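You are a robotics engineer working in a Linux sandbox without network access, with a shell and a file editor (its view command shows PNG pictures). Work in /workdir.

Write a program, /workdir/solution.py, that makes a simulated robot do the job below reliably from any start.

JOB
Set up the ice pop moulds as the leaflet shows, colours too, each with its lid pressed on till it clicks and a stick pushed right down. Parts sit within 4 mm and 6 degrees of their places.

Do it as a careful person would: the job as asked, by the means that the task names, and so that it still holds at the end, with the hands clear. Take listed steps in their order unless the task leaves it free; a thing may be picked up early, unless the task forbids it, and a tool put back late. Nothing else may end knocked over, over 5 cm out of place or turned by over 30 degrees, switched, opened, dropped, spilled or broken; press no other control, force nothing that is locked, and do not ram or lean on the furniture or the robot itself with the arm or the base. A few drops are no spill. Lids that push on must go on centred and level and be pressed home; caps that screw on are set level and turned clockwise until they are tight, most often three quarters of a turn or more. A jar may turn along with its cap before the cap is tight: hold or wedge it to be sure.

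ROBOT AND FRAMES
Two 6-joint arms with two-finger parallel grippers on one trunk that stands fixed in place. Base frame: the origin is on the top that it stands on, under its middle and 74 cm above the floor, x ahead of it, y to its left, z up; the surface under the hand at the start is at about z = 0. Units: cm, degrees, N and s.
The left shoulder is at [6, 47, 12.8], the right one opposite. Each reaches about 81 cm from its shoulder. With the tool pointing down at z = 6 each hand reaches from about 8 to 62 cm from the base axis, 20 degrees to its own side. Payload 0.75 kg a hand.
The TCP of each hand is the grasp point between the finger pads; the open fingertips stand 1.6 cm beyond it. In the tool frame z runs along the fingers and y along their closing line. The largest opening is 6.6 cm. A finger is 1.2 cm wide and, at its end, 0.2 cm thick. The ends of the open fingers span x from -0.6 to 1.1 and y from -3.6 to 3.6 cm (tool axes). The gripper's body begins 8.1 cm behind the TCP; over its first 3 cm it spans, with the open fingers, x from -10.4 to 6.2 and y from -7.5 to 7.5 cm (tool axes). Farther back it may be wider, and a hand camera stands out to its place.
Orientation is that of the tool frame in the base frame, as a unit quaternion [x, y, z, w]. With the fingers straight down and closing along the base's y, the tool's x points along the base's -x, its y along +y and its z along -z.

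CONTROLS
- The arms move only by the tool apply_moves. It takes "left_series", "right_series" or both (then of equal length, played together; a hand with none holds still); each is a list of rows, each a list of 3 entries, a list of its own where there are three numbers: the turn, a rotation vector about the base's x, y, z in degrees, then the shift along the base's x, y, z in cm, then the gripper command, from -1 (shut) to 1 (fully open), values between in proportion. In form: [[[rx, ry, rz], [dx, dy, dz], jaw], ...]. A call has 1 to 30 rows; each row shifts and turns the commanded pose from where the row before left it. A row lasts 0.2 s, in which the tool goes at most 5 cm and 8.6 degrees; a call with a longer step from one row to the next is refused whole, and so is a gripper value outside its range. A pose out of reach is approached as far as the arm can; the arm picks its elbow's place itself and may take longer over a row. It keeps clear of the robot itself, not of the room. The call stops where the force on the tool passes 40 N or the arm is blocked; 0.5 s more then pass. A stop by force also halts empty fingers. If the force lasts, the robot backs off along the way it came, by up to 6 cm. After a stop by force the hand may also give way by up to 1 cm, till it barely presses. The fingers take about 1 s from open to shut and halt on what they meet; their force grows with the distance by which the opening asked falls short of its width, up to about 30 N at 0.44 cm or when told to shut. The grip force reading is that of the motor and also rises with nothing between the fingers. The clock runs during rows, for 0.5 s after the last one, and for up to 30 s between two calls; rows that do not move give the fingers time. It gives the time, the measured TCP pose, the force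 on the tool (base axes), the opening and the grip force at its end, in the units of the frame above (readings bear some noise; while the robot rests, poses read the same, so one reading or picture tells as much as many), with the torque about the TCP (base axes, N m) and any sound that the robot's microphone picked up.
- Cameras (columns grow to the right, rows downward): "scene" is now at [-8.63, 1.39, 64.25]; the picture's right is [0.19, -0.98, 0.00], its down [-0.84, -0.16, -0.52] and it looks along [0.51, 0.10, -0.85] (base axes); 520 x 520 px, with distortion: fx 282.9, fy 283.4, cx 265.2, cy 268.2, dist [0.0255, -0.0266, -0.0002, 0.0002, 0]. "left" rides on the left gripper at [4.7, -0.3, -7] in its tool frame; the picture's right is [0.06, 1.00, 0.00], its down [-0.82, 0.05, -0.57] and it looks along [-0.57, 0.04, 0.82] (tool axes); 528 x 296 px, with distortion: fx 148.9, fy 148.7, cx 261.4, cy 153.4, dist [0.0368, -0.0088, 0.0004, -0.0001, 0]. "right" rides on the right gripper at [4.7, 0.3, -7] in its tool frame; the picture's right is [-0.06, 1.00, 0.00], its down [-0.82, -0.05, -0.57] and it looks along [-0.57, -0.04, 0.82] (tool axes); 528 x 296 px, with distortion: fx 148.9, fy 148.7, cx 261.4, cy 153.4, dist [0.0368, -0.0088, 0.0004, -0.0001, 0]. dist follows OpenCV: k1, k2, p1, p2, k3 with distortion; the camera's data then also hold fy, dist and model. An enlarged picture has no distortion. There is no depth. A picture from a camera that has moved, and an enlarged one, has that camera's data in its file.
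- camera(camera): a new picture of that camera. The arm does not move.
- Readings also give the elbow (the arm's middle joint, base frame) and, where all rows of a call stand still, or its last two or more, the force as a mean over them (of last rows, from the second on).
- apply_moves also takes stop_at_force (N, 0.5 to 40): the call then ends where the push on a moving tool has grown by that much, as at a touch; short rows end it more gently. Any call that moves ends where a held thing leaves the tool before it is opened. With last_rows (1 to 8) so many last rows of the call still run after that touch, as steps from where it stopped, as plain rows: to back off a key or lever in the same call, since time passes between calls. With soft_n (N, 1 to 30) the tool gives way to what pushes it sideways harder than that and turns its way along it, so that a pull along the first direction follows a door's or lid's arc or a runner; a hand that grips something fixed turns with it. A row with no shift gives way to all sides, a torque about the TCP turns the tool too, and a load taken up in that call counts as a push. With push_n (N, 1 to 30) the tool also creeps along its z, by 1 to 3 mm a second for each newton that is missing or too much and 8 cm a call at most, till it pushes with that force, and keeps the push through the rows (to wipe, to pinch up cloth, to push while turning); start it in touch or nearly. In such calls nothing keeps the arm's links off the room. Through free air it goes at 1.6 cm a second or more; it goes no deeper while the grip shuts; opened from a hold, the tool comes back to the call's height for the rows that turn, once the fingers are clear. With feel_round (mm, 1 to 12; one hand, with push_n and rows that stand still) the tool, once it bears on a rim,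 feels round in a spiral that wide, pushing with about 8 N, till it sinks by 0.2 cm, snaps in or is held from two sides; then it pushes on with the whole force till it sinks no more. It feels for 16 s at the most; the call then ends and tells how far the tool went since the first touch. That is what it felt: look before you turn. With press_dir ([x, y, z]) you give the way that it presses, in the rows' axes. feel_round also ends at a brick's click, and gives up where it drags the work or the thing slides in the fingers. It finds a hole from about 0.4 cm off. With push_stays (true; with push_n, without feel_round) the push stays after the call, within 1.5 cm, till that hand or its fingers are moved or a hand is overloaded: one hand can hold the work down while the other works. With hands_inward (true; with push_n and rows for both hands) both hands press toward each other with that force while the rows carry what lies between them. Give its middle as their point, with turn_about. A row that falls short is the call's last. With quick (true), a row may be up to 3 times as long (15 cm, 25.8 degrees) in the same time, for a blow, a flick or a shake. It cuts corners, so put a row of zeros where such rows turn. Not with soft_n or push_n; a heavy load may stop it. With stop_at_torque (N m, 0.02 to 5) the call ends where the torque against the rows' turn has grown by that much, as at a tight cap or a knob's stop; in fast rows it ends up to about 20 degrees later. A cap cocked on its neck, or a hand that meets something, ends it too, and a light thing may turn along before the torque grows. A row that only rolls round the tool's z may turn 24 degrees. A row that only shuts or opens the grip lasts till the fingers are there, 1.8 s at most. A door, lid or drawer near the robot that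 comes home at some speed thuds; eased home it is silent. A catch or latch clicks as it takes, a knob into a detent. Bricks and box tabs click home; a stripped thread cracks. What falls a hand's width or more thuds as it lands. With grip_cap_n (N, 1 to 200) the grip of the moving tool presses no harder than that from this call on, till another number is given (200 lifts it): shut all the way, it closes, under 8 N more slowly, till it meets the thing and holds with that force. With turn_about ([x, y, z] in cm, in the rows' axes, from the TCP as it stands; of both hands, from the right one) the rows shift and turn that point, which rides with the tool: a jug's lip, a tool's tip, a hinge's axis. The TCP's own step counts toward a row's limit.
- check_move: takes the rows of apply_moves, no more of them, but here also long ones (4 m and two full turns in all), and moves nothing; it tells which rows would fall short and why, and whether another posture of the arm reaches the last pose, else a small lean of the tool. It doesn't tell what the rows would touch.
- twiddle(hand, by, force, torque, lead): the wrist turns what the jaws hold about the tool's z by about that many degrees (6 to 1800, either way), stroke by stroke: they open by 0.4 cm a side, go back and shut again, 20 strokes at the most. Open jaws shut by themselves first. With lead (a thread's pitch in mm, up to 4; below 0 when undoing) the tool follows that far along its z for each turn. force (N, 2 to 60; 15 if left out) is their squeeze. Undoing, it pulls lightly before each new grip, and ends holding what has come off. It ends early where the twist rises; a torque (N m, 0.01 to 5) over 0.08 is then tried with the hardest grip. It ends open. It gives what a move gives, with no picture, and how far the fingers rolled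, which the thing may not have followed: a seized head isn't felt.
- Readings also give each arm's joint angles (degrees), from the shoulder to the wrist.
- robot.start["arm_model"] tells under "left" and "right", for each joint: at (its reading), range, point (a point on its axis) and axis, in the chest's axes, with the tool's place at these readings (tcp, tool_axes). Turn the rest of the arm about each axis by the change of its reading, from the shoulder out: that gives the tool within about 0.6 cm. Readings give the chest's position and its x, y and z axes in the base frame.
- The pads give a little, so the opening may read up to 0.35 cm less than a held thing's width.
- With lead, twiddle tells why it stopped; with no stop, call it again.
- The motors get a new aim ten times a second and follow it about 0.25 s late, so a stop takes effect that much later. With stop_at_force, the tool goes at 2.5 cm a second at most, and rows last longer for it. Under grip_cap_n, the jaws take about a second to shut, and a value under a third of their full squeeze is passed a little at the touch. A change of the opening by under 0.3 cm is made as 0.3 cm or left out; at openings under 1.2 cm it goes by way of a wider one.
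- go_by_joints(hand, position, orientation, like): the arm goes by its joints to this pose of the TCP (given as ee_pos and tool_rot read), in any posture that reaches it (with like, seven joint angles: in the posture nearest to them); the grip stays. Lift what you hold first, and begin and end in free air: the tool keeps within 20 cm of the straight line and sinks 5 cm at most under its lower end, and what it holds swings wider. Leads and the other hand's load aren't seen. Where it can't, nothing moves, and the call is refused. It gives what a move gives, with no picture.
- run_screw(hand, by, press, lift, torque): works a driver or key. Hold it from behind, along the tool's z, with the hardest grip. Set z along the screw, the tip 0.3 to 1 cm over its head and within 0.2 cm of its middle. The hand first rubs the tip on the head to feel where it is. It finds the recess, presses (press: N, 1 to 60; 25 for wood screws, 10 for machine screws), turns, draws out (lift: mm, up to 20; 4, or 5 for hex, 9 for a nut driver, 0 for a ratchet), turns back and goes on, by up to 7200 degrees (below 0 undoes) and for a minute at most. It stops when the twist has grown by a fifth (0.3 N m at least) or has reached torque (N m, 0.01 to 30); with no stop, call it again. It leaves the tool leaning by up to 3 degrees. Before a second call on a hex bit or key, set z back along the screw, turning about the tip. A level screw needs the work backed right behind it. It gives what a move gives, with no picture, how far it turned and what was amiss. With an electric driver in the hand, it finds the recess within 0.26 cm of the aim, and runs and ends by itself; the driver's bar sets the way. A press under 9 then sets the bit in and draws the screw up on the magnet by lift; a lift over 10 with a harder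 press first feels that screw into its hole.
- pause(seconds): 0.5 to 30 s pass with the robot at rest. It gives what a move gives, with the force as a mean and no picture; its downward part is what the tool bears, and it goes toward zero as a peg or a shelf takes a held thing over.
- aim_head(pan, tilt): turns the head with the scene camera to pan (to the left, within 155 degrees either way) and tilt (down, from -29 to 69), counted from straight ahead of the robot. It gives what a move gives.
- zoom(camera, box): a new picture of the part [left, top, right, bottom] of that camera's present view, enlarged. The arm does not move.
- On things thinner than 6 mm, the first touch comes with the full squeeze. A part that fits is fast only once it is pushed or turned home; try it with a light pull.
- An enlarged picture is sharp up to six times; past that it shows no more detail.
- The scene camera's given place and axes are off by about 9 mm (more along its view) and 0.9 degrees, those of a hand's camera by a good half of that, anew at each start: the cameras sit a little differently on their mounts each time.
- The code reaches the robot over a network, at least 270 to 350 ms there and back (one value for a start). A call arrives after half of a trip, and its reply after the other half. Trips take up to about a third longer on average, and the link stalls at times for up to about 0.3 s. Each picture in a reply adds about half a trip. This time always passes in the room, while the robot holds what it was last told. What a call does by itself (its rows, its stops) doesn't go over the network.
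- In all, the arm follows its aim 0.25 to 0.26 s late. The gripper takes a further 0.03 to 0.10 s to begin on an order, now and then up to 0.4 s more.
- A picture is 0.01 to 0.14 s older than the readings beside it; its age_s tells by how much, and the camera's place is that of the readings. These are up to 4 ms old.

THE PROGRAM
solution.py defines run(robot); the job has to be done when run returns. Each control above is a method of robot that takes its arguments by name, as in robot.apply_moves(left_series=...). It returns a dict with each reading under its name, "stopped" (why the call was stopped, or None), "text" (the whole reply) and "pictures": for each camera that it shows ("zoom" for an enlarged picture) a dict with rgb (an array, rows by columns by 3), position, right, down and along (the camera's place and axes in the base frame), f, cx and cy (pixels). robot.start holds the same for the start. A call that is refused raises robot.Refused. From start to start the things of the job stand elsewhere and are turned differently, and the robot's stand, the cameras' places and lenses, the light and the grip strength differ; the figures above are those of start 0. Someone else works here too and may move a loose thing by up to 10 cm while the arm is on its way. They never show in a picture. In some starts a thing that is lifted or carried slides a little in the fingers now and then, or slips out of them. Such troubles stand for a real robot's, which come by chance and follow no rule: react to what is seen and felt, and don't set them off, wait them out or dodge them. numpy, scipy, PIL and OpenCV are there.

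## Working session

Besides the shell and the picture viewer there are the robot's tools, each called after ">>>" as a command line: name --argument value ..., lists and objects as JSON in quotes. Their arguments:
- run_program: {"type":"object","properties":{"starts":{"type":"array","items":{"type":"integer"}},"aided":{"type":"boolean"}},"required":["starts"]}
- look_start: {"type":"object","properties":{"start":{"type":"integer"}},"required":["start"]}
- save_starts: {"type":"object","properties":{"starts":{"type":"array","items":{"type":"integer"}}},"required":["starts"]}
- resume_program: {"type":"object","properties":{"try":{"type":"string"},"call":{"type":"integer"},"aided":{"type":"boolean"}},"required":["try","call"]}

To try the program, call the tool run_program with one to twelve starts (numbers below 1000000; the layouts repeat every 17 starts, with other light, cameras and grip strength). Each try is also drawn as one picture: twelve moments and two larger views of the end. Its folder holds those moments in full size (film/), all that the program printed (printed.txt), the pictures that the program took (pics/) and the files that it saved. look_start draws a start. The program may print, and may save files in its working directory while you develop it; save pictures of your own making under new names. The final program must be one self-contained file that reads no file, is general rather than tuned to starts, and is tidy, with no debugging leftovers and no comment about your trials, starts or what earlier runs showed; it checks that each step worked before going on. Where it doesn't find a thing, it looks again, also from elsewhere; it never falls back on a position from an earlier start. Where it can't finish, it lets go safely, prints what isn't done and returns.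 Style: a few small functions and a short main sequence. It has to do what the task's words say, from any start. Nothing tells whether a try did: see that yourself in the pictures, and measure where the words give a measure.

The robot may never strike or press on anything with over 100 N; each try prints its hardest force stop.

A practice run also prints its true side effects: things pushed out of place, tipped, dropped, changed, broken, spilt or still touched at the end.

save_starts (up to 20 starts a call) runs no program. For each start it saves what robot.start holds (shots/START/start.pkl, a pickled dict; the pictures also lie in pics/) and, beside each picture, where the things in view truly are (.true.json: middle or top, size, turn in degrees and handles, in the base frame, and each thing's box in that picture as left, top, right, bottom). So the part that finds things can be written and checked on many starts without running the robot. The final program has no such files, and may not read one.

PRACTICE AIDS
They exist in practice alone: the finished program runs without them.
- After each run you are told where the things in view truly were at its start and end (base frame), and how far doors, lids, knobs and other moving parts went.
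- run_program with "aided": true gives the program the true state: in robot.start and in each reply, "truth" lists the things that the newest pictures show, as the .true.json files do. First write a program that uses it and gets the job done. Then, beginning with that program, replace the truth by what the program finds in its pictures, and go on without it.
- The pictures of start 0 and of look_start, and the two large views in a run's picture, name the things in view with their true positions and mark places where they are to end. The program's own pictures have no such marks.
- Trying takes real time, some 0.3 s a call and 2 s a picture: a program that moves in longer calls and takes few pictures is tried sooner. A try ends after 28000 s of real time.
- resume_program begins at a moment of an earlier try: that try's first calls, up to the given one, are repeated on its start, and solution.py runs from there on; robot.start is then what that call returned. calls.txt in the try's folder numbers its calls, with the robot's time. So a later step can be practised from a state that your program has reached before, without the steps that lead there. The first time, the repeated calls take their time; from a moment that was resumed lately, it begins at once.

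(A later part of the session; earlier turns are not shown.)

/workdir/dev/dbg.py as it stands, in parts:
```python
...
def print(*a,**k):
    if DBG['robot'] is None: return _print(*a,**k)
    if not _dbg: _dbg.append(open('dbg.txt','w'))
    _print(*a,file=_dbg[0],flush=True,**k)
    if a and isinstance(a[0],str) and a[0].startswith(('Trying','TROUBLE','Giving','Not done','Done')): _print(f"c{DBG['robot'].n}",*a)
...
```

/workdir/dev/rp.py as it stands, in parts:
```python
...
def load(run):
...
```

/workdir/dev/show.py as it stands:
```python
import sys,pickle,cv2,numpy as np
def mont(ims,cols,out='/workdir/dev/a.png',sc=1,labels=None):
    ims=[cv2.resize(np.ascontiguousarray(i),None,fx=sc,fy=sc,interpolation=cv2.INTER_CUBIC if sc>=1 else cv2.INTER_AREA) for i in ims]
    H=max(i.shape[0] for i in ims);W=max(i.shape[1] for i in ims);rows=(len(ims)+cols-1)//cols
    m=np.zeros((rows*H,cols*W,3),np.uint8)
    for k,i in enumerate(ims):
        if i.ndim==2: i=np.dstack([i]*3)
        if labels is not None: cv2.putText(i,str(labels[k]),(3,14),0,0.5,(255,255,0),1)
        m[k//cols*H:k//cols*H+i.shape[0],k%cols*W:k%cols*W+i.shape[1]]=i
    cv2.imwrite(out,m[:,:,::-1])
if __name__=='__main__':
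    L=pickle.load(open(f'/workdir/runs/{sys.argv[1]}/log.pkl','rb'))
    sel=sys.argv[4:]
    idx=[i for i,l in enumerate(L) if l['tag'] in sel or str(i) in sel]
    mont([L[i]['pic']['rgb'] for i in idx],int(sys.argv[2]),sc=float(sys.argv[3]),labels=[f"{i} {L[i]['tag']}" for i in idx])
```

>>> run_program --starts '[520,521,522,523,524,525,526,527,528,529,530,531]'

```text
start 520: the program ran to its end; ended at 1077 s after 576 calls; force stops 0; side effects: none; picture: runs/037_start520/film.png
truly, at the start (base frame, cm): ice pop mould stand middle [20.7, 7.2, 3.1], turned 44.0 degrees; mould holder middle [48.8, 10.0, 1.2], turned -90.0 degrees; pink ice pop mould middle [27.5, 44.7, 3.6], turned -105.0 degrees; yellow ice pop mould middle [25.6, 25.6, 3.6], turned -88.0 degrees; green ice pop mould middle [19.7, 38.3, 3.6], turned -70.0 degrees; green ice pop mould middle [30.6, 36.5, 3.6], turned 2.0 degrees; pink ice pop mould middle [41.2, 49.6, 3.6], turned -64.0 degrees; yellow ice pop mould middle [33.0, 26.1, 3.6], turned -173.0 degrees; ice pop stick middle [42.2, -7.6, 6.3], turned -56.0 degrees; ice pop stick middle [44.2, -10.3, 6.3], turned -56.0 degrees; ice pop stick middle [46.1, -13.2, 6.3], turned -56.0 degrees; ice pop stick middle [47.8, -16.1, 6.3], turned -56.0 degrees; ice pop stick middle [49.9, -18.8, 6.3], turned -56.0 degrees; ice pop stick middle [51.8, -21.6, 6.3], turned -56.0 degrees; mould lid middle [19.3, -12.5, 1.1], turned -122.0 degrees; mould lid middle [27.3, -24.3, 1.1], turned -82.0 degrees
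truly, at the end (base frame, cm): ice pop mould stand middle [20.7, 7.2, 3.1], turned 44.0 degrees; mould holder middle [20.7, 7.2, 6.2], turned -135.0 degrees; pink ice pop mould middle [18.3, 9.7, 4.4], turned -135.0 degrees; yellow ice pop mould middle [23.0, 4.7, 4.4], turned -136.0 degrees; green ice pop mould middle [23.1, 14.5, 4.4], turned -135.0 degrees; green ice pop mould middle [18.2, 0.1, 4.4], turned -135.0 degrees; pink ice pop mould middle [27.9, 9.6, 4.4], turned -134.0 degrees; yellow ice pop mould middle [13.5, 4.8, 4.4], turned -136.0 degrees; ice pop stick middle [18.1, 0.0, 6.9], turned 46.0 degrees; ice pop stick middle [13.5, 4.9, 6.9], turned -137.0 degrees; ice pop stick middle [23.0, 4.7, 6.9], turned -136.0 degrees; ice pop stick middle [18.2, 9.7, 6.9], turned -135.0 degrees; ice pop stick middle [27.9, 9.6, 6.9], turned -134.0 degrees; mould lid middle [23.1, 14.5, 8.5], turned -135.0 degrees; mould lid middle [23.0, 4.7, 8.5], turned 44.0 degrees; mould lid middle [18.2, 0.1, 8.5], turned -134.0 degrees
c576 Done: six moulds stand in the holder with lids and sticks.

start 521: the program ran to its end; ended at 1120 s after 597 calls; force stops 0; side effects: none; picture: runs/037_start521/film.png
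truly, at the start (base frame, cm): ice pop mould stand middle [28.2, 1.4, 3.1], turned -155.0 degrees; mould holder middle [60.5, -9.0, 1.2], turned 156.0 degrees; pink ice pop mould middle [14.5, 36.0, 3.6], turned 141.0 degrees; yellow ice pop mould middle [14.2, 18.0, 3.6], turned -91.0 degrees; green ice pop mould middle [23.1, 32.8, 3.6], turned 155.0 degrees; green ice pop mould middle [25.2, 18.4, 3.6], turned -112.0 degrees; pink ice pop mould middle [31.5, 36.9, 3.6], turned 37.0 degrees; yellow ice pop mould middle [40.7, 22.2, 3.6], turned -101.0 degrees; ice pop stick middle [49.7, -25.7, 6.3], turned -94.0 degrees; ice pop stick middle [49.8, -29.1, 6.3], turned -94.0 degrees; ice pop stick middle [49.5, -32.5, 6.3], turned -94.0 degrees; ice pop stick middle [49.1, -35.9, 6.3], turned -94.0 degrees; ice pop stick middle [49.1, -39.3, 6.3], turned -94.0 degrees; ice pop stick middle [48.9, -42.7, 6.3], turned -94.0 degrees; mould lid middle [22.2, -27.7, 1.1], turned 17.0 degrees; mould lid middle [28.0, -38.1, 1.1], turned -94.0 degrees
truly, at the end (base frame, cm): ice pop mould stand middle [28.2, 1.4, 3.1], turned -155.0 degrees; mould holder middle [28.1, 1.4, 6.2], turned -155.0 degrees; pink ice pop mould middle [26.7, 4.6, 4.4], turned 25.0 degrees; yellow ice pop mould middle [29.6, -1.8, 4.4], turned 25.0 degrees; green ice pop mould middle [32.9, 7.5, 4.4], turned -154.0 degrees; green ice pop mould middle [23.3, -4.6, 4.4], turned -154.0 degrees; pink ice pop mould middle [35.8, 1.2, 4.4], turned 26.0 degrees; yellow ice pop mould middle [20.5, 1.4, 4.4], turned 25.0 degrees; ice pop stick middle [23.3, -4.7, 6.9], turned -154.0 degrees; ice pop stick middle [20.5, 1.4, 6.9], turned -155.0 degrees; ice pop stick middle [29.6, -1.8, 6.9],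 turned -154.0 degrees; ice pop stick middle [26.6, 4.6, 6.9], turned -155.0 degrees; ice pop stick middle [35.8, 1.2, 6.9], turned -154.0 degrees; ice pop stick middle [32.8, 7.5, 6.9], turned -154.0 degrees; mould lid middle [29.6, -1.8, 8.5], turned -155.0 degrees; mould lid middle [20.5, 1.4, 8.5], turned 25.0 degrees
c597 Done: six moulds stand in the holder with lids and sticks.

start 522: the program ran to its end; ended at 1085 s after 549 calls; force stops 0; side effects: none; picture: runs/037_start522/film.png
truly, at the start (base frame, cm): ice pop mould stand middle [18.5, 0.2, 3.1], turned -67.0 degrees; mould holder middle [41.7, 1.6, 1.2], turned -105.0 degrees; pink ice pop mould middle [30.1, 30.0, 3.6], turned 126.0 degrees; yellow ice pop mould middle [21.6, 23.7, 3.6], turned 150.0 degrees; green ice pop mould middle [36.1, 40.4, 3.6], turned 41.0 degrees; green ice pop mould middle [42.2, 30.3, 3.6], turned -48.0 degrees; pink ice pop mould middle [52.1, 32.9, 3.6], turned -31.0 degrees; yellow ice pop mould middle [34.7, 22.1, 3.6], turned 79.0 degrees; ice pop stick middle [50.6, -16.5, 6.3], turned -95.0 degrees; ice pop stick middle [50.6, -19.9, 6.3], turned -95.0 degrees; ice pop stick middle [50.3, -23.3, 6.3], turned -95.0 degrees; ice pop stick middle [49.7, -26.6, 6.3], turned -95.0 degrees; ice pop stick middle [49.7, -30.1, 6.3], turned -95.0 degrees; ice pop stick middle [49.3, -33.4, 6.3], turned -95.0 degrees; mould lid middle [21.6, -24.3, 1.1], turned -83.0 degrees; mould lid middle [28.5, -27.7, 1.1], turned -108.0 degrees
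truly, at the end (base frame, cm): ice pop mould stand middle [18.5, 0.2, 3.1], turned -67.0 degrees; mould holder middle [18.4, 0.2, 6.2], turned -67.0 degrees; pink ice pop mould middle [18.9, 7.9, 4.4], turned -67.0 degrees; yellow ice pop mould middle [21.5, 1.5, 4.4], turned -67.0 degrees; green ice pop mould middle [12.7, 5.3, 4.4], turned -68.0 degrees; green ice pop mould middle [24.1, -4.9, 4.4], turned 113.0 degrees; pink ice pop mould middle [15.3, -1.2, 4.4], turned -67.0 degrees; yellow ice pop mould middle [17.9, -7.5, 4.4], turned -67.0 degrees; ice pop stick middle [17.8, -7.5, 6.9], turned 113.0 degrees; ice pop stick middle [24.1, -4.9, 6.9], turned 113.0 degrees; ice pop stick middle [15.2, -1.2, 6.9], turned -67.0 degrees; ice pop stick middle [21.5, 1.6, 6.9], turned -67.0 degrees; ice pop stick middle [12.7, 5.2, 6.9], turned -66.0 degrees; ice pop stick middle [18.9, 7.9, 6.9], turned -67.0 degrees; mould lid middle [24.1, -4.9, 8.5], turned 113.0 degrees; mould lid middle [12.7, 5.3, 8.5], turned 113.0 degrees
c549 Done: six moulds stand in the holder with lids and sticks.

start 523: the program ran to its end; ended at 1015 s after 552 calls; force stops 0; side effects: none; picture: runs/037_start523/film.png
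truly, at the start (base frame, cm): ice pop mould stand middle [21.3, 5.0, 3.1], turned -90.0 degrees; mould holder middle [45.1, -0.1, 1.2], turned 38.0 degrees; pink ice pop mould middle [0.1, 27.3, 3.6], turned 121.0 degrees; yellow ice pop mould middle [1.7, 13.9, 3.6], turned -11.0 degrees; green ice pop mould middle [7.0, 26.7, 3.6], turned -23.0 degrees; green ice pop mould middle [36.8, 17.0, 3.6], turned 129.0 degrees; pink ice pop mould middle [23.0, 38.9, 3.6], turned -156.0 degrees; yellow ice pop mould middle [23.9, 28.7, 3.6], turned 119.0 degrees; ice pop stick middle [42.8, -17.9, 6.3], turned -114.0 degrees; ice pop stick middle [41.6, -21.1, 6.3], turned -114.0 degrees; ice pop stick middle [40.2, -24.2, 6.3], turned -114.0 degrees; ice pop stick middle [38.6, -27.2, 6.3], turned -114.0 degrees; ice pop stick middle [37.4, -30.4, 6.3], turned -114.0 degrees; ice pop stick middle [36.0, -33.5, 6.3], turned -114.0 degrees; mould lid middle [5.7, -10.8, 1.1], turned 135.0 degrees; mould lid middle [23.1, -17.5, 1.1], turned -92.0 degrees
truly, at the end (base frame, cm): ice pop mould stand middle [21.3, 5.0, 3.1], turned -90.0 degrees; mould holder middle [21.4, 5.1, 6.2], turned 90.0 degrees; pink ice pop mould middle [24.7, 11.9, 4.4], turned 90.0 degrees; yellow ice pop mould middle [24.8, 5.0, 4.4], turned 90.0 degrees; green ice pop mould middle [17.9, 11.8, 4.4], turned 90.0 degrees; green ice pop mould middle [24.7, -1.8, 4.4], turned 89.0 degrees; pink ice pop mould middle [17.8, 5.0, 4.4], turned -90.0 degrees; yellow ice pop mould middle [18.0, -1.9, 4.4], turned 90.0 degrees; ice pop stick middle [18.0, -1.9, 6.9], turned -90.0 degrees; ice pop stick middle [24.7, -1.9, 6.9], turned -91.0 degrees; ice pop stick middle [17.9, 5.0, 6.9], turned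 -90.0 degrees; ice pop stick middle [24.8, 4.9, 6.9], turned -90.0 degrees; ice pop stick middle [18.0, 11.7, 6.9], turned -91.0 degrees; ice pop stick middle [24.7, 11.8, 6.9], turned -91.0 degrees; mould lid middle [24.7, 11.9, 8.5], turned 89.0 degrees; mould lid middle [24.8, 5.0, 8.5], turned -91.0 degrees
c552 Done: six moulds stand in the holder with lids and sticks.

start 524: the program ran to its end; ended at 1279 s after 678 calls; force stops 0; side effects: none; picture: runs/037_start524/film.png
truly, at the start (base frame, cm): ice pop mould stand middle [25.6, 2.5, 3.1], turned -52.0 degrees; mould holder middle [55.5, -1.3, 1.2], turned 10.0 degrees; pink ice pop mould middle [21.4, 35.0, 3.6], turned 107.0 degrees; yellow ice pop mould middle [25.6, 24.3, 3.6], turned -50.0 degrees; green ice pop mould middle [27.8, 32.5, 3.6], turned -96.0 degrees; green ice pop mould middle [41.6, 36.3, 3.6], turned -88.0 degrees; pink ice pop mould middle [36.5, 46.5, 3.6], turned -136.0 degrees; yellow ice pop mould middle [31.7, 22.7, 3.6], turned -92.0 degrees; ice pop stick middle [47.8, -18.4, 6.3], turned -108.0 degrees; ice pop stick middle [47.0, -21.7, 6.3], turned -108.0 degrees; ice pop stick middle [46.0, -25.0, 6.3], turned -108.0 degrees; ice pop stick middle [44.7, -28.2, 6.3], turned -108.0 degrees; ice pop stick middle [43.9, -31.5, 6.3], turned -108.0 degrees; ice pop stick middle [42.9, -34.7, 6.3], turned -108.0 degrees; mould lid middle [28.0, -17.6, 1.1], turned 102.0 degrees; mould lid middle [21.7, -27.0, 1.1], turned -55.0 degrees
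truly, at the end (base frame, cm): ice pop mould stand middle [25.6, 2.5, 3.1], turned -52.0 degrees; mould holder middle [25.6, 2.6, 6.2], turned 128.0 degrees; pink ice pop mould middle [22.9, 0.5, 4.4], turned -52.0 degrees; yellow ice pop mould middle [28.3, 4.6, 4.4], turned -53.0 degrees; green ice pop mould middle [18.8, 5.7, 4.4], turned -53.0 degrees; green ice pop mould middle [32.5, -0.7, 4.4], turned 129.0 degrees; pink ice pop mould middle [24.0, 10.0, 4.4], turned 128.0 degrees; yellow ice pop mould middle [27.0, -4.9, 4.4], turned 128.0 degrees; ice pop stick middle [27.1, -5.0, 6.9], turned 128.0 degrees; ice pop stick middle [22.9, 0.6, 6.9], turned 129.0 degrees; ice pop stick middle [32.5, -0.7, 6.9], turned -51.0 degrees; ice pop stick middle [28.3, 4.6, 6.9], turned 127.0 degrees; ice pop stick middle [24.0, 10.0, 6.9], turned -52.0 degrees; mould lid middle [28.3, 4.6, 8.5], turned 127.0 degrees; mould lid middle [22.9, 0.5, 8.5], turned 128.0 degrees; mould lid middle [27.0, -4.9, 8.5], turned -52.0 degrees
c71 Trying again: the blue holder has slipped out of the fingers.
c169 Trying again: the yellow mould has slipped out of the fingers.
c678 Done: six moulds stand in the holder with lids and sticks.

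start 525: the program ran to its end; ended at 1184 s after 626 calls; force stops 0; side effects: none; picture: runs/037_start525/film.png
truly, at the start (base frame, cm): ice pop mould stand middle [23.0, 13.3, 3.1], turned -174.0 degrees; mould holder middle [48.5, 13.3, 1.2], turned -85.0 degrees; pink ice pop mould middle [23.3, 50.1, 3.6], turned -123.0 degrees; yellow ice pop mould middle [23.5, 27.8, 3.6], turned -62.0 degrees; green ice pop mould middle [24.2, 35.2, 3.6], turned 73.0 degrees; green ice pop mould middle [37.5, 41.0, 3.6], turned -24.0 degrees; pink ice pop mould middle [29.1, 53.5, 3.6], turned -82.0 degrees; yellow ice pop mould middle [39.7, 31.3, 3.6], turned 84.0 degrees; ice pop stick middle [46.8, -4.0, 6.3], turned -86.0 degrees; ice pop stick middle [47.3, -7.4, 6.3], turned -86.0 degrees; ice pop stick middle [47.5, -10.8, 6.3], turned -86.0 degrees; ice pop stick middle [47.5, -14.2, 6.3], turned -86.0 degrees; ice pop stick middle [47.9, -17.6, 6.3], turned -86.0 degrees; ice pop stick middle [48.2, -21.0, 6.3], turned -86.0 degrees; mould lid middle [24.1, -3.5, 1.1], turned 167.0 degrees; mould lid middle [39.9, -18.6, 1.1], turned -75.0 degrees
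truly, at the end (base frame, cm): ice pop mould stand middle [23.0, 13.3, 3.1], turned -174.0 degrees; mould holder middle [23.0, 13.2, 6.2], turned -174.0 degrees; pink ice pop mould middle [22.7, 16.7, 4.4], turned 6.0 degrees; yellow ice pop mould middle [16.0, 16.1, 4.4], turned -174.0 degrees; green ice pop mould middle [29.3, 17.5, 4.4], turned 6.0 degrees; green ice pop mould middle [16.5, 9.2, 4.4], turned -174.0 degrees; pink ice pop mould middle [30.2, 10.6, 4.4], turned -174.0 degrees; yellow ice pop mould middle [23.3, 9.9, 4.4], turned -174.0 degrees; ice pop stick middle [22.7, 16.8, 6.9], turned 6.0 degrees; ice pop stick middle [23.3, 9.8, 6.9], turned 6.0 degrees; ice pop stick middle [16.5, 9.1, 6.9], turned 6.0 degrees; ice pop stick middle [15.9, 16.1, 6.9], turned 6.0 degrees; mould lid middle [29.3, 17.4, 8.5], turned -174.0 degrees; mould lid middle [23.3, 9.9, 8.5], turned 6.0 degrees; mould lid middle [16.5, 9.2, 8.5], turned -174.0 degrees; mould lid middle [16.0, 16.1, 8.5], turned 6.0 degrees
c626 Done: six moulds stand in the holder with lids and sticks.

start 526: the program ran to its end; ended at 3842 s after 1322 calls; force stops 0; side effects: none; picture: runs/037_start526/film.png
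truly, at the start (base frame, cm): ice pop mould stand middle [23.3, -2.7, 3.1], turned -6.0 degrees; mould holder middle [55.5, -20.7, 1.2], turned -60.0 degrees; pink ice pop mould middle [20.3, 17.7, 3.6], turned 163.0 degrees; yellow ice pop mould middle [33.2, 9.0, 3.6], turned -20.0 degrees; green ice pop mould middle [29.9, 14.9, 3.6], turned 163.0 degrees; green ice pop mould middle [43.1, 10.0, 3.6], turned 88.0 degrees; pink ice pop mould middle [31.2, 23.2, 3.6], turned 8.0 degrees; yellow ice pop mould middle [36.8, -14.2, 3.6], turned -3.0 degrees; ice pop stick middle [49.9, -38.6, 6.3], turned -81.0 degrees; ice pop stick middle [50.7, -41.9, 6.3], turned -81.0 degrees; ice pop stick middle [51.2, -45.3, 6.3], turned -81.0 degrees; ice pop stick middle [51.5, -48.7, 6.3], turned -81.0 degrees; ice pop stick middle [52.3, -52.0, 6.3], turned -81.0 degrees; ice pop stick middle [52.9, -55.3, 6.3], turned -81.0 degrees; mould lid middle [35.7, -28.0, 1.1], turned -108.0 degrees; mould lid middle [29.8, -46.3, 1.1], turned -62.0 degrees
truly, at the end (base frame, cm): ice pop mould stand middle [23.3, -2.7, 3.1], turned -6.0 degrees; mould holder middle [23.3, -2.7, 6.2], turned 174.0 degrees; pink ice pop mould middle [17.0, 1.3, 4.4], turned 174.0 degrees; yellow ice pop mould middle [29.8, -6.8, 4.4], turned 174.0 degrees; green ice pop mould middle [16.2, -5.4, 4.4], turned 174.0 degrees; green ice pop mould middle [30.4, 0.0, 4.4], turned -6.0 degrees; pink ice pop mould middle [22.9, -6.2, 4.4], turned 174.0 degrees; yellow ice pop mould middle [23.8, 0.7, 4.4], turned -6.0 degrees; ice pop stick middle [49.9, -38.6, 6.3], turned -81.0 degrees; ice pop stick middle [50.7, -41.9, 6.3], turned -81.0 degrees; ice pop stick middle [51.2, -45.3, 6.3],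 turned -81.0 degrees; ice pop stick middle [51.5, -48.7, 6.3], turned -81.0 degrees; ice pop stick middle [52.3, -52.0, 6.3], turned -81.0 degrees; ice pop stick middle [52.9, -55.3, 6.3], turned -81.0 degrees; mould lid middle [23.8, 0.7, 8.5], turned 174.0 degrees; mould lid middle [29.8, -6.8, 8.5], turned 174.0 degrees
c532 Trying again: no white lid is to be seen.
c699 Trying again: no white lid is to be seen.
c859 Trying again: no white lid is to be seen.
c1026 Trying again: no white lid is to be seen.
c1135 Trying again: the fingers did not get hold of the white lid.
c1271 Trying again: no hand can bring a white lid to its place.
c1286 Trying again: no hand can bring a white lid to its place.
c1298 Trying again: no hand can bring a white lid to its place.
c1310 Trying again: no hand can bring a white lid to its place.
c1322 Trying again: no hand can bring a white lid to its place.
c1322 Giving up: a step has gone wrong too often.
c1322 Not done: 1 lid(s) still to be put in place, 6 stick(s) still to be put in place.

start 527: the program ran to its end; ended at 1074 s after 592 calls; force stops 0; side effects: none; picture: runs/037_start527/film.png
truly, at the start (base frame, cm): ice pop mould stand middle [25.3, 9.3, 3.1], turned -88.0 degrees; mould holder middle [44.2, 13.5, 1.2], turned -98.0 degrees; pink ice pop mould middle [26.5, 52.2, 3.6], turned -77.0 degrees; yellow ice pop mould middle [10.5, 16.1, 3.6], turned 154.0 degrees; green ice pop mould middle [13.6, 24.5, 3.6], turned 94.0 degrees; green ice pop mould middle [20.3, 39.3, 3.6], turned -44.0 degrees; pink ice pop mould middle [46.8, 34.3, 3.6], turned 71.0 degrees; yellow ice pop mould middle [24.6, 26.2, 3.6], turned 37.0 degrees; ice pop stick middle [39.1, -15.6, 6.3], turned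 -67.0 degrees; ice pop stick middle [40.7, -18.6, 6.3], turned -67.0 degrees; ice pop stick middle [42.0, -21.7, 6.3], turned -67.0 degrees; ice pop stick middle [43.1, -25.0, 6.3], turned -67.0 degrees; ice pop stick middle [44.7, -28.0, 6.3], turned -67.0 degrees; ice pop stick middle [46.0, -31.1, 6.3], turned -67.0 degrees; mould lid middle [17.6, -9.1, 1.1], turned 109.0 degrees; mould lid middle [12.7, -17.8, 1.1], turned -112.0 degrees
truly, at the end (base frame, cm): ice pop mould stand middle [25.3, 9.3, 3.1], turned -88.0 degrees; mould holder middle [25.2, 9.2, 6.2], turned 93.0 degrees; pink ice pop mould middle [21.9, 9.1, 4.4], turned 92.0 degrees; yellow ice pop mould middle [22.2, 2.2, 4.4], turned -88.0 degrees; green ice pop mould middle [29.0, 2.6, 4.4], turned -87.0 degrees; green ice pop mould middle [21.6, 16.0, 4.4], turned 93.0 degrees; pink ice pop mould middle [28.4, 16.3, 4.4], turned -87.0 degrees; yellow ice pop mould middle [28.7, 9.4, 4.4], turned 93.0 degrees; ice pop stick middle [22.2, 2.2, 6.9], turned -88.0 degrees; ice pop stick middle [29.0, 2.6, 6.9], turned -88.0 degrees; ice pop stick middle [21.9, 9.1, 6.9], turned -87.0 degrees; ice pop stick middle [28.7, 9.3, 6.9], turned 93.0 degrees; ice pop stick middle [21.6, 15.9, 6.9], turned -86.0 degrees; ice pop stick middle [28.4, 16.3, 6.9], turned 93.0 degrees; mould lid middle [28.4, 16.3, 8.5], turned -87.0 degrees; mould lid middle [21.9, 9.1, 8.5], turned -88.0 degrees
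c592 Done: six moulds stand in the holder with lids and sticks.

start 528: the program ran to its end; ended at 1129 s after 600 calls; force stops 0; side effects: none; picture: runs/037_start528/film.png
truly, at the start (base frame, cm): ice pop mould stand middle [28.8, 9.2, 3.1], turned 78.0 degrees; mould holder middle [49.9, 0.1, 1.2], turned -89.0 degrees; pink ice pop mould middle [23.1, 36.5, 3.6], turned -106.0 degrees; yellow ice pop mould middle [22.6, 26.2, 3.6], turned -103.0 degrees; green ice pop mould middle [30.2, 36.5, 3.6], turned 157.0 degrees; green ice pop mould middle [43.3, 40.7, 3.6], turned -17.0 degrees; pink ice pop mould middle [22.2, 50.0, 3.6], turned 172.0 degrees; yellow ice pop mould middle [40.6, 30.0, 3.6], turned -1.0 degrees; ice pop stick middle [49.6, -17.5, 6.3], turned -84.0 degrees; ice pop stick middle [50.2, -20.9, 6.3], turned -84.0 degrees; ice pop stick middle [50.6, -24.3, 6.3], turned -84.0 degrees; ice pop stick middle [50.7, -27.7, 6.3], turned -84.0 degrees; ice pop stick middle [51.3, -31.0, 6.3], turned -84.0 degrees; ice pop stick middle [51.6, -34.4, 6.3], turned -84.0 degrees; mould lid middle [26.4, -9.2, 1.1], turned -85.0 degrees; mould lid middle [18.0, -18.4, 1.1], turned -118.0 degrees
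truly, at the end (base frame, cm): ice pop mould stand middle [28.8, 9.2, 3.1], turned 78.0 degrees; mould holder middle [28.8, 9.3, 6.2], turned -102.0 degrees; pink ice pop mould middle [33.5, 15.3, 4.4], turned -102.0 degrees; yellow ice pop mould middle [32.2, 8.4, 4.4], turned -102.0 degrees; green ice pop mould middle [30.5, 1.8, 4.4], turned -102.0 degrees; green ice pop mould middle [26.9, 16.6, 4.4], turned -102.0 degrees; pink ice pop mould middle [25.5, 9.8, 4.4], turned 78.0 degrees; yellow ice pop mould middle [24.1, 3.2, 4.4], turned 78.0 degrees; ice pop stick middle [24.0, 3.1, 6.9], turned -102.0 degrees; ice pop stick middle [30.5, 1.8, 6.9], turned -101.0 degrees; ice pop stick middle [25.5, 9.8, 6.9], turned -101.0 degrees; ice pop stick middle [32.2, 8.4, 6.9], turned -101.0 degrees; ice pop stick middle [26.9, 16.6, 6.9], turned -101.0 degrees; ice pop stick middle [33.5, 15.4, 6.9], turned -103.0 degrees; mould lid middle [33.5, 15.3, 8.5], turned -102.0 degrees; mould lid middle [30.5, 1.8, 8.5], turned -102.0 degrees
c600 Done: six moulds stand in the holder with lids and sticks.

start 529: the program ran to its end; ended at 1128 s after 631 calls; force stops 0; side effects: none; picture: runs/037_start529/film.png
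truly, at the start (base frame, cm): ice pop mould stand middle [16.1, 11.8, 3.1], turned 89.0 degrees; mould holder middle [53.9, -2.5, 1.2], turned -180.0 degrees; pink ice pop mould middle [23.9, 29.4, 3.6], turned 79.0 degrees; yellow ice pop mould middle [28.2, 15.8, 3.6], turned -91.0 degrees; green ice pop mould middle [42.9, 28.0, 3.6], turned 32.0 degrees; green ice pop mould middle [29.8, 33.1, 3.6], turned -20.0 degrees; pink ice pop mould middle [31.2, 43.4, 3.6], turned -57.0 degrees; yellow ice pop mould middle [39.3, 11.9, 3.6], turned -115.0 degrees; ice pop stick middle [45.3, -18.1, 6.3], turned -59.0 degrees; ice pop stick middle [47.2, -20.9, 6.3], turned -59.0 degrees; ice pop stick middle [48.9, -23.9, 6.3], turned -59.0 degrees; ice pop stick middle [50.5, -26.9, 6.3], turned -59.0 degrees; ice pop stick middle [52.4, -29.7, 6.3], turned -59.0 degrees; ice pop stick middle [54.1, -32.7, 6.3], turned -59.0 degrees; mould lid middle [21.5, -6.3, 1.1], turned 115.0 degrees; mould lid middle [26.4, -22.8, 1.1], turned 70.0 degrees
truly, at the end (base frame, cm): ice pop mould stand middle [16.1, 11.8, 3.1], turned 89.0 degrees; mould holder middle [16.0, 11.7, 6.2], turned -91.0 degrees; pink ice pop mould middle [12.5, 11.7, 4.4], turned -91.0 degrees; yellow ice pop mould middle [12.4, 4.9, 4.4], turned 89.0 degrees; green ice pop mould middle [19.2, 4.8, 4.4], turned -91.0 degrees; green ice pop mould middle [12.7, 18.7, 4.4], turned -91.0 degrees; pink ice pop mould middle [19.5, 18.6, 4.4], turned 89.0 degrees; yellow ice pop mould middle [19.3, 11.8, 4.4], turned -91.0 degrees; ice pop stick middle [12.4, 4.8, 6.9], turned -91.0 degrees; ice pop stick middle [12.6, 18.7, 6.9], turned 88.0 degrees; ice pop stick middle [19.3, 4.7, 6.9], turned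 -91.0 degrees; ice pop stick middle [12.5, 11.6, 6.9], turned -91.0 degrees; ice pop stick middle [19.4, 18.5, 6.9], turned -90.0 degrees; ice pop stick middle [19.3, 11.8, 6.9], turned -91.0 degrees; mould lid middle [12.7, 18.7, 8.5], turned 88.0 degrees; mould lid middle [19.2, 4.8, 8.5], turned 89.0 degrees
c288 Trying again: the fingers did not get hold of the white lid.
c631 Done: six moulds stand in the holder with lids and sticks.

start 530: the program ran to its end; ended at 980 s after 565 calls; force stops 0; side effects: none; picture: runs/037_start530/film.png
truly, at the start (base frame, cm): ice pop mould stand middle [21.3, 5.0, 3.1], turned -90.0 degrees; mould holder middle [40.7, 3.8, 1.2], turned -104.0 degrees; pink ice pop mould middle [19.5, 37.7, 3.6], turned -80.0 degrees; yellow ice pop mould middle [6.3, 23.2, 3.6], turned 95.0 degrees; green ice pop mould middle [22.4, 28.9, 3.6], turned -99.0 degrees; green ice pop mould middle [27.6, 35.9, 3.6], turned 55.0 degrees; pink ice pop mould middle [29.4, 47.0, 3.6], turned -9.0 degrees; yellow ice pop mould middle [32.4, 22.7, 3.6], turned 117.0 degrees; ice pop stick middle [37.3, -16.5, 6.3], turned -100.0 degrees; ice pop stick middle [36.9, -19.9, 6.3], turned -100.0 degrees; ice pop stick middle [36.3, -23.2, 6.3], turned -100.0 degrees; ice pop stick middle [35.4, -26.5, 6.3], turned -100.0 degrees; ice pop stick middle [35.1, -29.9, 6.3], turned -100.0 degrees; ice pop stick middle [34.5, -33.2, 6.3], turned -100.0 degrees; mould lid middle [9.3, -10.7, 1.1], turned -121.0 degrees; mould lid middle [10.9, -21.1, 1.1], turned -100.0 degrees
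truly, at the end (base frame, cm): ice pop mould stand middle [21.3, 5.0, 3.1], turned -90.0 degrees; mould holder middle [21.2, 4.9, 6.2], turned -90.0 degrees; pink ice pop mould middle [17.8, 5.0, 4.4], turned 90.0 degrees; yellow ice pop mould middle [17.7, -2.0, 4.4], turned 90.0 degrees; green ice pop mould middle [24.5, -1.9, 4.4], turned -90.0 degrees; green ice pop mould middle [17.9, 11.7, 4.4], turned -90.0 degrees; pink ice pop mould middle [24.6, 11.9, 4.4], turned -90.0 degrees; yellow ice pop mould middle [24.6, 5.0, 4.4], turned 90.0 degrees; ice pop stick middle [17.7, -2.0, 6.9], turned -90.0 degrees; ice pop stick middle [24.5, -2.0, 6.9], turned -90.0 degrees; ice pop stick middle [17.9, 4.9, 6.9], turned -90.0 degrees; ice pop stick middle [24.6, 5.0, 6.9], turned -90.0 degrees; ice pop stick middle [17.8, 11.7, 6.9], turned -90.0 degrees; ice pop stick middle [24.7, 11.8, 6.9], turned -90.0 degrees; mould lid middle [24.6, 11.9, 8.5], turned -90.0 degrees; mould lid middle [17.8, 5.0, 8.5], turned -90.0 degrees
c565 Done: six moulds stand in the holder with lids and sticks.

start 531: the program ran to its end; ended at 1995 s after 862 calls; force stops 0; side effects: none; picture: runs/037_start531/film.png
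truly, at the start (base frame, cm): ice pop mould stand middle [22.7, 5.3, 3.1], turned 174.0 degrees; mould holder middle [50.1, 6.3, 1.2], turned 63.0 degrees; pink ice pop mould middle [20.6, 47.5, 3.6], turned 133.0 degrees; yellow ice pop mould middle [24.0, 17.9, 3.6], turned 26.0 degrees; green ice pop mould middle [13.0, 25.9, 3.6], turned 128.0 degrees; green ice pop mould middle [27.7, 40.6, 3.6], turned 77.0 degrees; pink ice pop mould middle [27.1, 49.8, 3.6], turned -178.0 degrees; yellow ice pop mould middle [37.4, 26.6, 3.6], turned 53.0 degrees; ice pop stick middle [52.3, -18.3, 6.3], turned -103.0 degrees; ice pop stick middle [51.8, -21.6, 6.3], turned -103.0 degrees; ice pop stick middle [51.1, -25.0, 6.3], turned -103.0 degrees; ice pop stick middle [50.1, -28.2, 6.3], turned -103.0 degrees; ice pop stick middle [49.6, -31.6, 6.3], turned -103.0 degrees; ice pop stick middle [48.9, -34.9, 6.3], turned -103.0 degrees; mould lid middle [17.9, -13.8, 1.1], turned -35.0 degrees; mould lid middle [21.2, -24.2, 1.1], turned -87.0 degrees
truly, at the end (base frame, cm): ice pop mould stand middle [22.5, 5.8, 3.1], turned 174.0 degrees; mould holder middle [22.5, 5.8, 6.2], turned 174.0 degrees; pink ice pop mould middle [22.2, 2.3, 4.4], turned -6.0 degrees; yellow ice pop mould middle [22.8, 9.1, 4.4], turned 173.0 degrees; green ice pop mould middle [29.6, 8.5, 4.4], turned 174.0 degrees; green ice pop mould middle [15.5, 3.0, 4.4], turned 174.0 degrees; pink ice pop mould middle [16.0, 9.9, 4.4], turned -6.0 degrees; yellow ice pop mould middle [28.9, 1.6, 4.4], turned 175.0 degrees; ice pop stick middle [15.9, 9.9, 6.9], turned -6.0 degrees; ice pop stick middle [22.7, 9.2, 6.9], turned -6.0 degrees; ice pop stick middle [15.5, 3.1, 6.9], turned -6.0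 degrees; ice pop stick middle [22.3, 2.4, 6.9], turned 174.0 degrees; ice pop stick middle [28.9, 1.7, 6.9], turned 173.0 degrees; mould lid middle [29.6, 8.5, 8.5], turned -7.0 degrees; mould lid middle [15.5, 3.0, 8.5], turned -6.0 degrees; mould lid middle [28.9, 1.6, 8.5], turned -5.0 degrees
c75 Trying again: the blue holder has slipped out of the fingers.
c229 Trying again: no blue holder is to be seen.
c862 Done: six moulds stand in the holder with lids and sticks.
```

```bash
cd /workdir/runs; grep -n "MADE\|made out\|Trying\|stock\|CARRY white\|plan white" 037_start526/dbg.txt | cut -c1-130 | awk 'NR<=34 || /Trying|stock|plan|array/' | head -70; grep -c MADE 037_start526/dbg.txt; n=$(grep -n "did not get hold" 037_start526/dbg.txt | head -1| cut -d: -f1); sed -n "$((n-8)),$((n+1))p" 037_start526/dbg.txt | cut -c1-150
```

```text
48:   made out white lid 8 0.25 [62.88 36.06  8.37] [ 0.63 -0.64 -0.44] 0
49:   MADE 1 c 95 None cpu 7.5
50:   made out white lid 14 0.34 [63.48 36.06  9.13] [-0.25 -0.95  0.16] 0
51:   MADE 2 c 101 None cpu 6.5
52:   made out white lid 0 0.26 [ 9.15 58.13 -2.63] [-0.04  0.96  0.28] 0
53:   MADE 3 c 115 None cpu 8.6
54:   made out white lid 3 0.18 [47.02 61.27  3.09] [-0.93 -0.32  0.16] 0
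55:   MADE 4 c 121 None cpu 7.6
56:   made out white lid 7 0.26 [52.76 58.86  2.96] [ 0.43 -0.88 -0.21] 0
57:   MADE 5 c 127 None cpu 6.8
58:   made out white lid 10 0.32 [55.95 58.29  3.14] [-0.26  0.93  0.27] 0
59:   MADE 6 c 133 None cpu 7.6
60:   made out white lid 6 0.25 [51.38 59.4   3.59] [ 0.41 -0.89 -0.21] 0
61:   MADE 7 c 139 None cpu 7.8
62:   made out white lid 2 0.15 [25.79 61.65  5.25] [-0.89 -0.45  0.11] 0
63:   MADE 8 c 152 None cpu 9.0
64:   made out white lid 8 0.29 [72.81 -4.3   1.45] [ 0.35  0.92 -0.19] 0
65:   MADE 9 c 162 None cpu 9.6
66:   made out white lid 6 0.27 [65.96 37.02 11.71] [ 0.51 -0.82 -0.27] 0
67:   MADE 10 c 170 None cpu 8.2
68:   made out white lid 9 0.27 [64.1  37.55  6.13] [ 0.5  -0.79 -0.34] 0
69:   MADE 11 c 176 None cpu 7.2
70:   made out white lid 8 0.26 [63.13 37.32  4.95] [ 0.5  -0.8  -0.34] 0
71:   MADE 12 c 182 None cpu 9.0
72:   made out white lid 10 0.31 [59.65 35.19  0.91] [ 0.23 -0.71 -0.67] 0
73:   MADE 13 c 188 None cpu 8.3
74:   made out white lid 0 0.02 [ 35.1  -42.97   1.44] [-0.98  0.08 -0.2 ] 0
75:   MADE 14 c 199 None cpu 10.1
76:   made out white lid 0 0.02 [ 25.95 -63.37   1.51] [ 0.99 -0.12 -0.09] 0
77:   MADE 15 c 208 None cpu 11.9
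78:   made out white lid 0 0.03 [ 24.99 -60.99   1.87] [-0.98  0.2   0.08] 0
79:   MADE 16 c 215 None cpu 11.2
80:   made out white lid 0 0.06 [ 27.09 -58.19   1.79] [-0.63  0.77 -0.01] 0
81:   MADE 17 c 222 None cpu 11.4
198:plan white lid right 0.0 1.3 0.0 green mould
216:plan white lid right 0.0 1.3 0.0 yellow mould
234:plan white lid right 0.0 1.3 0.0 pink mould
252:plan white lid right 0.74 1.3 0.16 yellow mould
269:plan white lid right 0.88 1.3 0.16 pink mould
286:Trying again: no white lid is to be seen.
331:   stock {'leaflet': 1, 'stand': 1, 'rack': 1, 'holder': 1, 'mould': 6, 'lid': 5, 'stick': 6} missing [('lid', 'white', 6)]
332:Trying again: no white lid is to be seen.
375:   stock {'leaflet': 1, 'stand': 1, 'rack': 1, 'holder': 1, 'mould': 6, 'lid': 5, 'stick': 6} missing [('lid', 'white', 6)]
376:Trying again: no white lid is to be seen.
421:   stock {'leaflet': 1, 'stand': 1, 'rack': 1, 'holder': 1, 'mould': 6, 'lid': 5, 'stick': 6} missing [('lid', 'white', 6)]
422:Trying again: no white lid is to be seen.
448:   MADE 81 c 1125 (array([16.03, 49.52,  4.11]), array([-0.71, -0.7 , -0.1 ]), -57, True, 0) cpu 10.4
449:   stock {'leaflet': 1, 'stand': 1, 'rack': 1, 'holder': 1, 'mould': 6, 'lid': 6, 'stick': 6} missing []
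451:plan white lid right 0 2.2 1.0 green mould
456:Trying again: the fingers did not get hold of the white lid.
492:   MADE 95 c 1271 (array([15.84, 49.44,  4.21]), array([-0.72, -0.62, -0.3 ]), -77, True, 0) cpu 7.9
493:   stock {'leaflet': 1, 'stand': 1, 'rack': 1, 'holder': 1, 'mould': 6, 'lid': 6, 'stick': 6} missing []
494:Trying again: no hand can bring a white lid to its place.
504:   stock {'leaflet': 1, 'stand': 1, 'rack': 1, 'holder': 1, 'mould': 6, 'lid': 6, 'stick': 6} missing []
505:Trying again: no hand can bring a white lid to its place.
515:   stock {'leaflet': 1, 'stand': 1, 'rack': 1, 'holder': 1, 'mould': 6, 'lid': 6, 'stick': 6} missing []
516:Trying again: no hand can bring a white lid to its place.
526:   stock {'leaflet': 1, 'stand': 1, 'rack': 1, 'holder': 1, 'mould': 6, 'lid': 6, 'stick': 6} missing []
527:Trying again: no hand can bring a white lid to its place.
537:   stock {'leaflet': 1, 'stand': 1, 'rack': 1, 'holder': 1, 'mould': 6, 'lid': 6, 'stick': 6} missing []
538:Trying again: no hand can bring a white lid to its place.
95
   MADE 81 c 1125 (array([16.03, 49.52,  4.11]), array([-0.71, -0.7 , -0.1 ]), -57, True, 0) cpu 10.4
   stock {'leaflet': 1, 'stand': 1, 'rack': 1, 'holder': 1, 'mould': 6, 'lid': 6, 'stick': 6} missing []
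CARRY white lid c 1125 t 3305.8
plan white lid right 0 2.2 1.0 green mould
   clasp 2.98 1.4285672360572863 [ 40.52  13.79  91.27  69.28  62.78 119.68] [  43.84   14.81   88.33   66.17   57.91 -148.61]
   fit#90 c1127 lidx1 ok 0.69 n 31 tries 11 [ 0.59  0.56  0.01 -0.08  1.52 -3.29]
   fit#91 c1129 lidx1 ok 0.78 n 38 tries 11 [ 0.03  0.03  0.01 -0.11  1.01 -0.23]
   width 4.6 [ 1.8 -0.4  3.9] [ 0.29  0.13 -3.93  1.32 -0.43 -0.64]
Trying again: the fingers did not get hold of the white lid.
   group blue holder [-0.1   0.16  0.04 -0.08 -0.01  0.31]
```

```bash
cd /workdir/runs; grep -n "MADE\|made out\|Trying\|stock\|plan blue" 037_start531/dbg.txt | cut -c1-140
```

```text
33:plan blue holder left 0.51 0.8 0.16 steel stand
40:Trying again: the blue holder has slipped out of the fingers.
61:   made out blue holder 1 0.23 [34.48  0.67  6.98] [-0.76  0.11 -0.64] 0
62:   MADE 1 c 107 None cpu 6.5
63:   made out blue holder 56 0.45 [23.69  4.64  8.65] [-0.08 -0.73  0.68] 0
64:   MADE 2 c 114 None cpu 6.1
65:   made out blue holder 2 0.52 [25.95 11.73  2.62] [ 0.11  0.99 -0.1 ] 0
66:   MADE 3 c 123 None cpu 7.9
67:   made out blue holder 2 0.25 [31.93 -0.39  4.63] [ 0.08  0.73 -0.68] 0
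68:   MADE 4 c 129 None cpu 7.7
69:   made out blue holder 2 0.24 [32.1   1.27  7.56] [ 0.17 -0.72  0.68] 0
70:   MADE 5 c 139 None cpu 8.8
71:   made out blue holder 0 0.23 [28.64 -3.64  2.64] [-0.28 -0.78 -0.56] 0
72:   MADE 6 c 150 None cpu 8.2
73:   made out blue holder 9 0.27 [16.76 -0.63  7.96] [ 0.41 -0.56 -0.72] 0
74:   MADE 7 c 160 None cpu 7.8
75:   made out blue holder 25 0.34 [21.58 -0.57  3.79] [ 0.06  0.62 -0.78] 0
76:   MADE 8 c 167 None cpu 7.5
77:   made out blue holder 37 0.38 [23.25  1.3   6.95] [-0.11 -0.91 -0.39] 0
78:   MADE 9 c 176 None cpu 7.0
79:   made out blue holder 0 0.42 [29.43 11.18  2.5 ] [ 0.11  0.98 -0.15] 0
80:   MADE 10 c 194 None cpu 7.0
81:   made out blue holder 0 0.39 [16.64 12.59  2.28] [ 0.11  0.98 -0.14] 0
82:   MADE 11 c 205 None cpu 8.5
83:   made out blue holder 0 0.18 [11.42  3.68  4.11] [-0.12  0.91 -0.4 ] 0
84:   MADE 12 c 212 None cpu 9.0
85:   made out blue holder 0 0.21 [29.95 10.43  2.62] [-0.24  0.89 -0.39] 0
86:   MADE 13 c 223 None cpu 8.9
87:   stock {'leaflet': 1, 'stand': 1, 'mould': 6, 'lid': 6, 'rack': 1, 'stick': 6} missing [('holder', 'blue', 1)]
88:Trying again: no blue holder is to be seen.
109:   made out blue holder 0 0.24 [31.01  3.11  5.62] [ 0.6  -0.68  0.43] 0
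110:   MADE 14 c 260 None cpu 8.6
111:   made out blue holder 67 0.48 [21.79  1.72  5.52] [ 0.08  0.69 -0.72] 0
112:   MADE 15 c 267 None cpu 9.0
113:   made out blue holder 2 0.51 [25.96 11.73  2.64] [ 0.11  0.99 -0.1 ] 0
114:   MADE 16 c 276 None cpu 9.0
115:   made out blue holder 2 0.37 [33.44 -2.92  6.  ] [-0.04 -0.67  0.74] 0
116:   MADE 17 c 282 None cpu 9.3
117:   made out blue holder 4 0.27 [33.43  0.86  6.23] [ 0.1   0.73 -0.68] 0
118:   MADE 18 c 292 None cpu 9.3
119:   made out blue holder 0 0.36 [28.39 -2.33  2.64] [-0.12 -0.97 -0.22] 0
120:   MADE 19 c 303 None cpu 8.4
121:   made out blue holder 6 0.24 [17.8   0.19  8.09] [ 0.37 -0.58 -0.73] 0
122:   MADE 20 c 313 None cpu 8.9
123:   made out blue holder 20 0.34 [19.97  0.77  4.28] [ 0.1   0.8  -0.59] 0
124:   MADE 21 c 320 None cpu 9.2
125:   made out blue holder 537 0.94 [23.62  4.98  6.3 ] [ 0. -0.  1.] 1.1
126:   MADE 22 c 329 (array([23.62,  4.98,  6.3 ]), array([ 0., -0.,  1.]), 173, True, 1.1) cpu 9.2
127:   stock {'leaflet': 1, 'stand': 1, 'mould': 6, 'lid': 6, 'rack': 1, 'stick': 6, 'holder': 1} missing []
129:plan blue holder left 0.49 0.8 0.0 steel stand
```

```bash
cd /workdir/dev; cat > t.py <<'E'
from rp import *
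run='/workdir/runs/037_start526'
L=pickle.load(open(run+'/log.pkl','rb'))
W=[l for l in L if l['box'] is None and 60<l['n']<235]
print([(l['n'],l['cam']) for l in W])
sc=[cv2.resize(l['pic']['rgb'],(400,400)) for l in W if l['cam']=='scene'][:4]
while len(sc)<4: sc.append(np.zeros((400,400,3),np.uint8))
h=[cv2.resize(l['pic']['rgb'],(400,224)) for l in W if l['cam']!='scene']
while len(h)%4: h.append(np.zeros((224,400,3),np.uint8))
im=np.vstack([np.hstack(sc)]+[np.hstack(h[i:i+4]) for i in range(0,len(h),4)])
cv2.imwrite('a.png',im[:,:,::-1])
E
python3 t.py
```

```text
[(81, 'scene'), (83, 'scene'), (85, 'scene'), (87, 'scene'), (89, 'left'), (103, 'left'), (105, 'left'), (107, 'left'), (109, 'left'), (143, 'right'), (156, 'right'), (192, 'right'), (201, 'right'), (231, 'right')]
```

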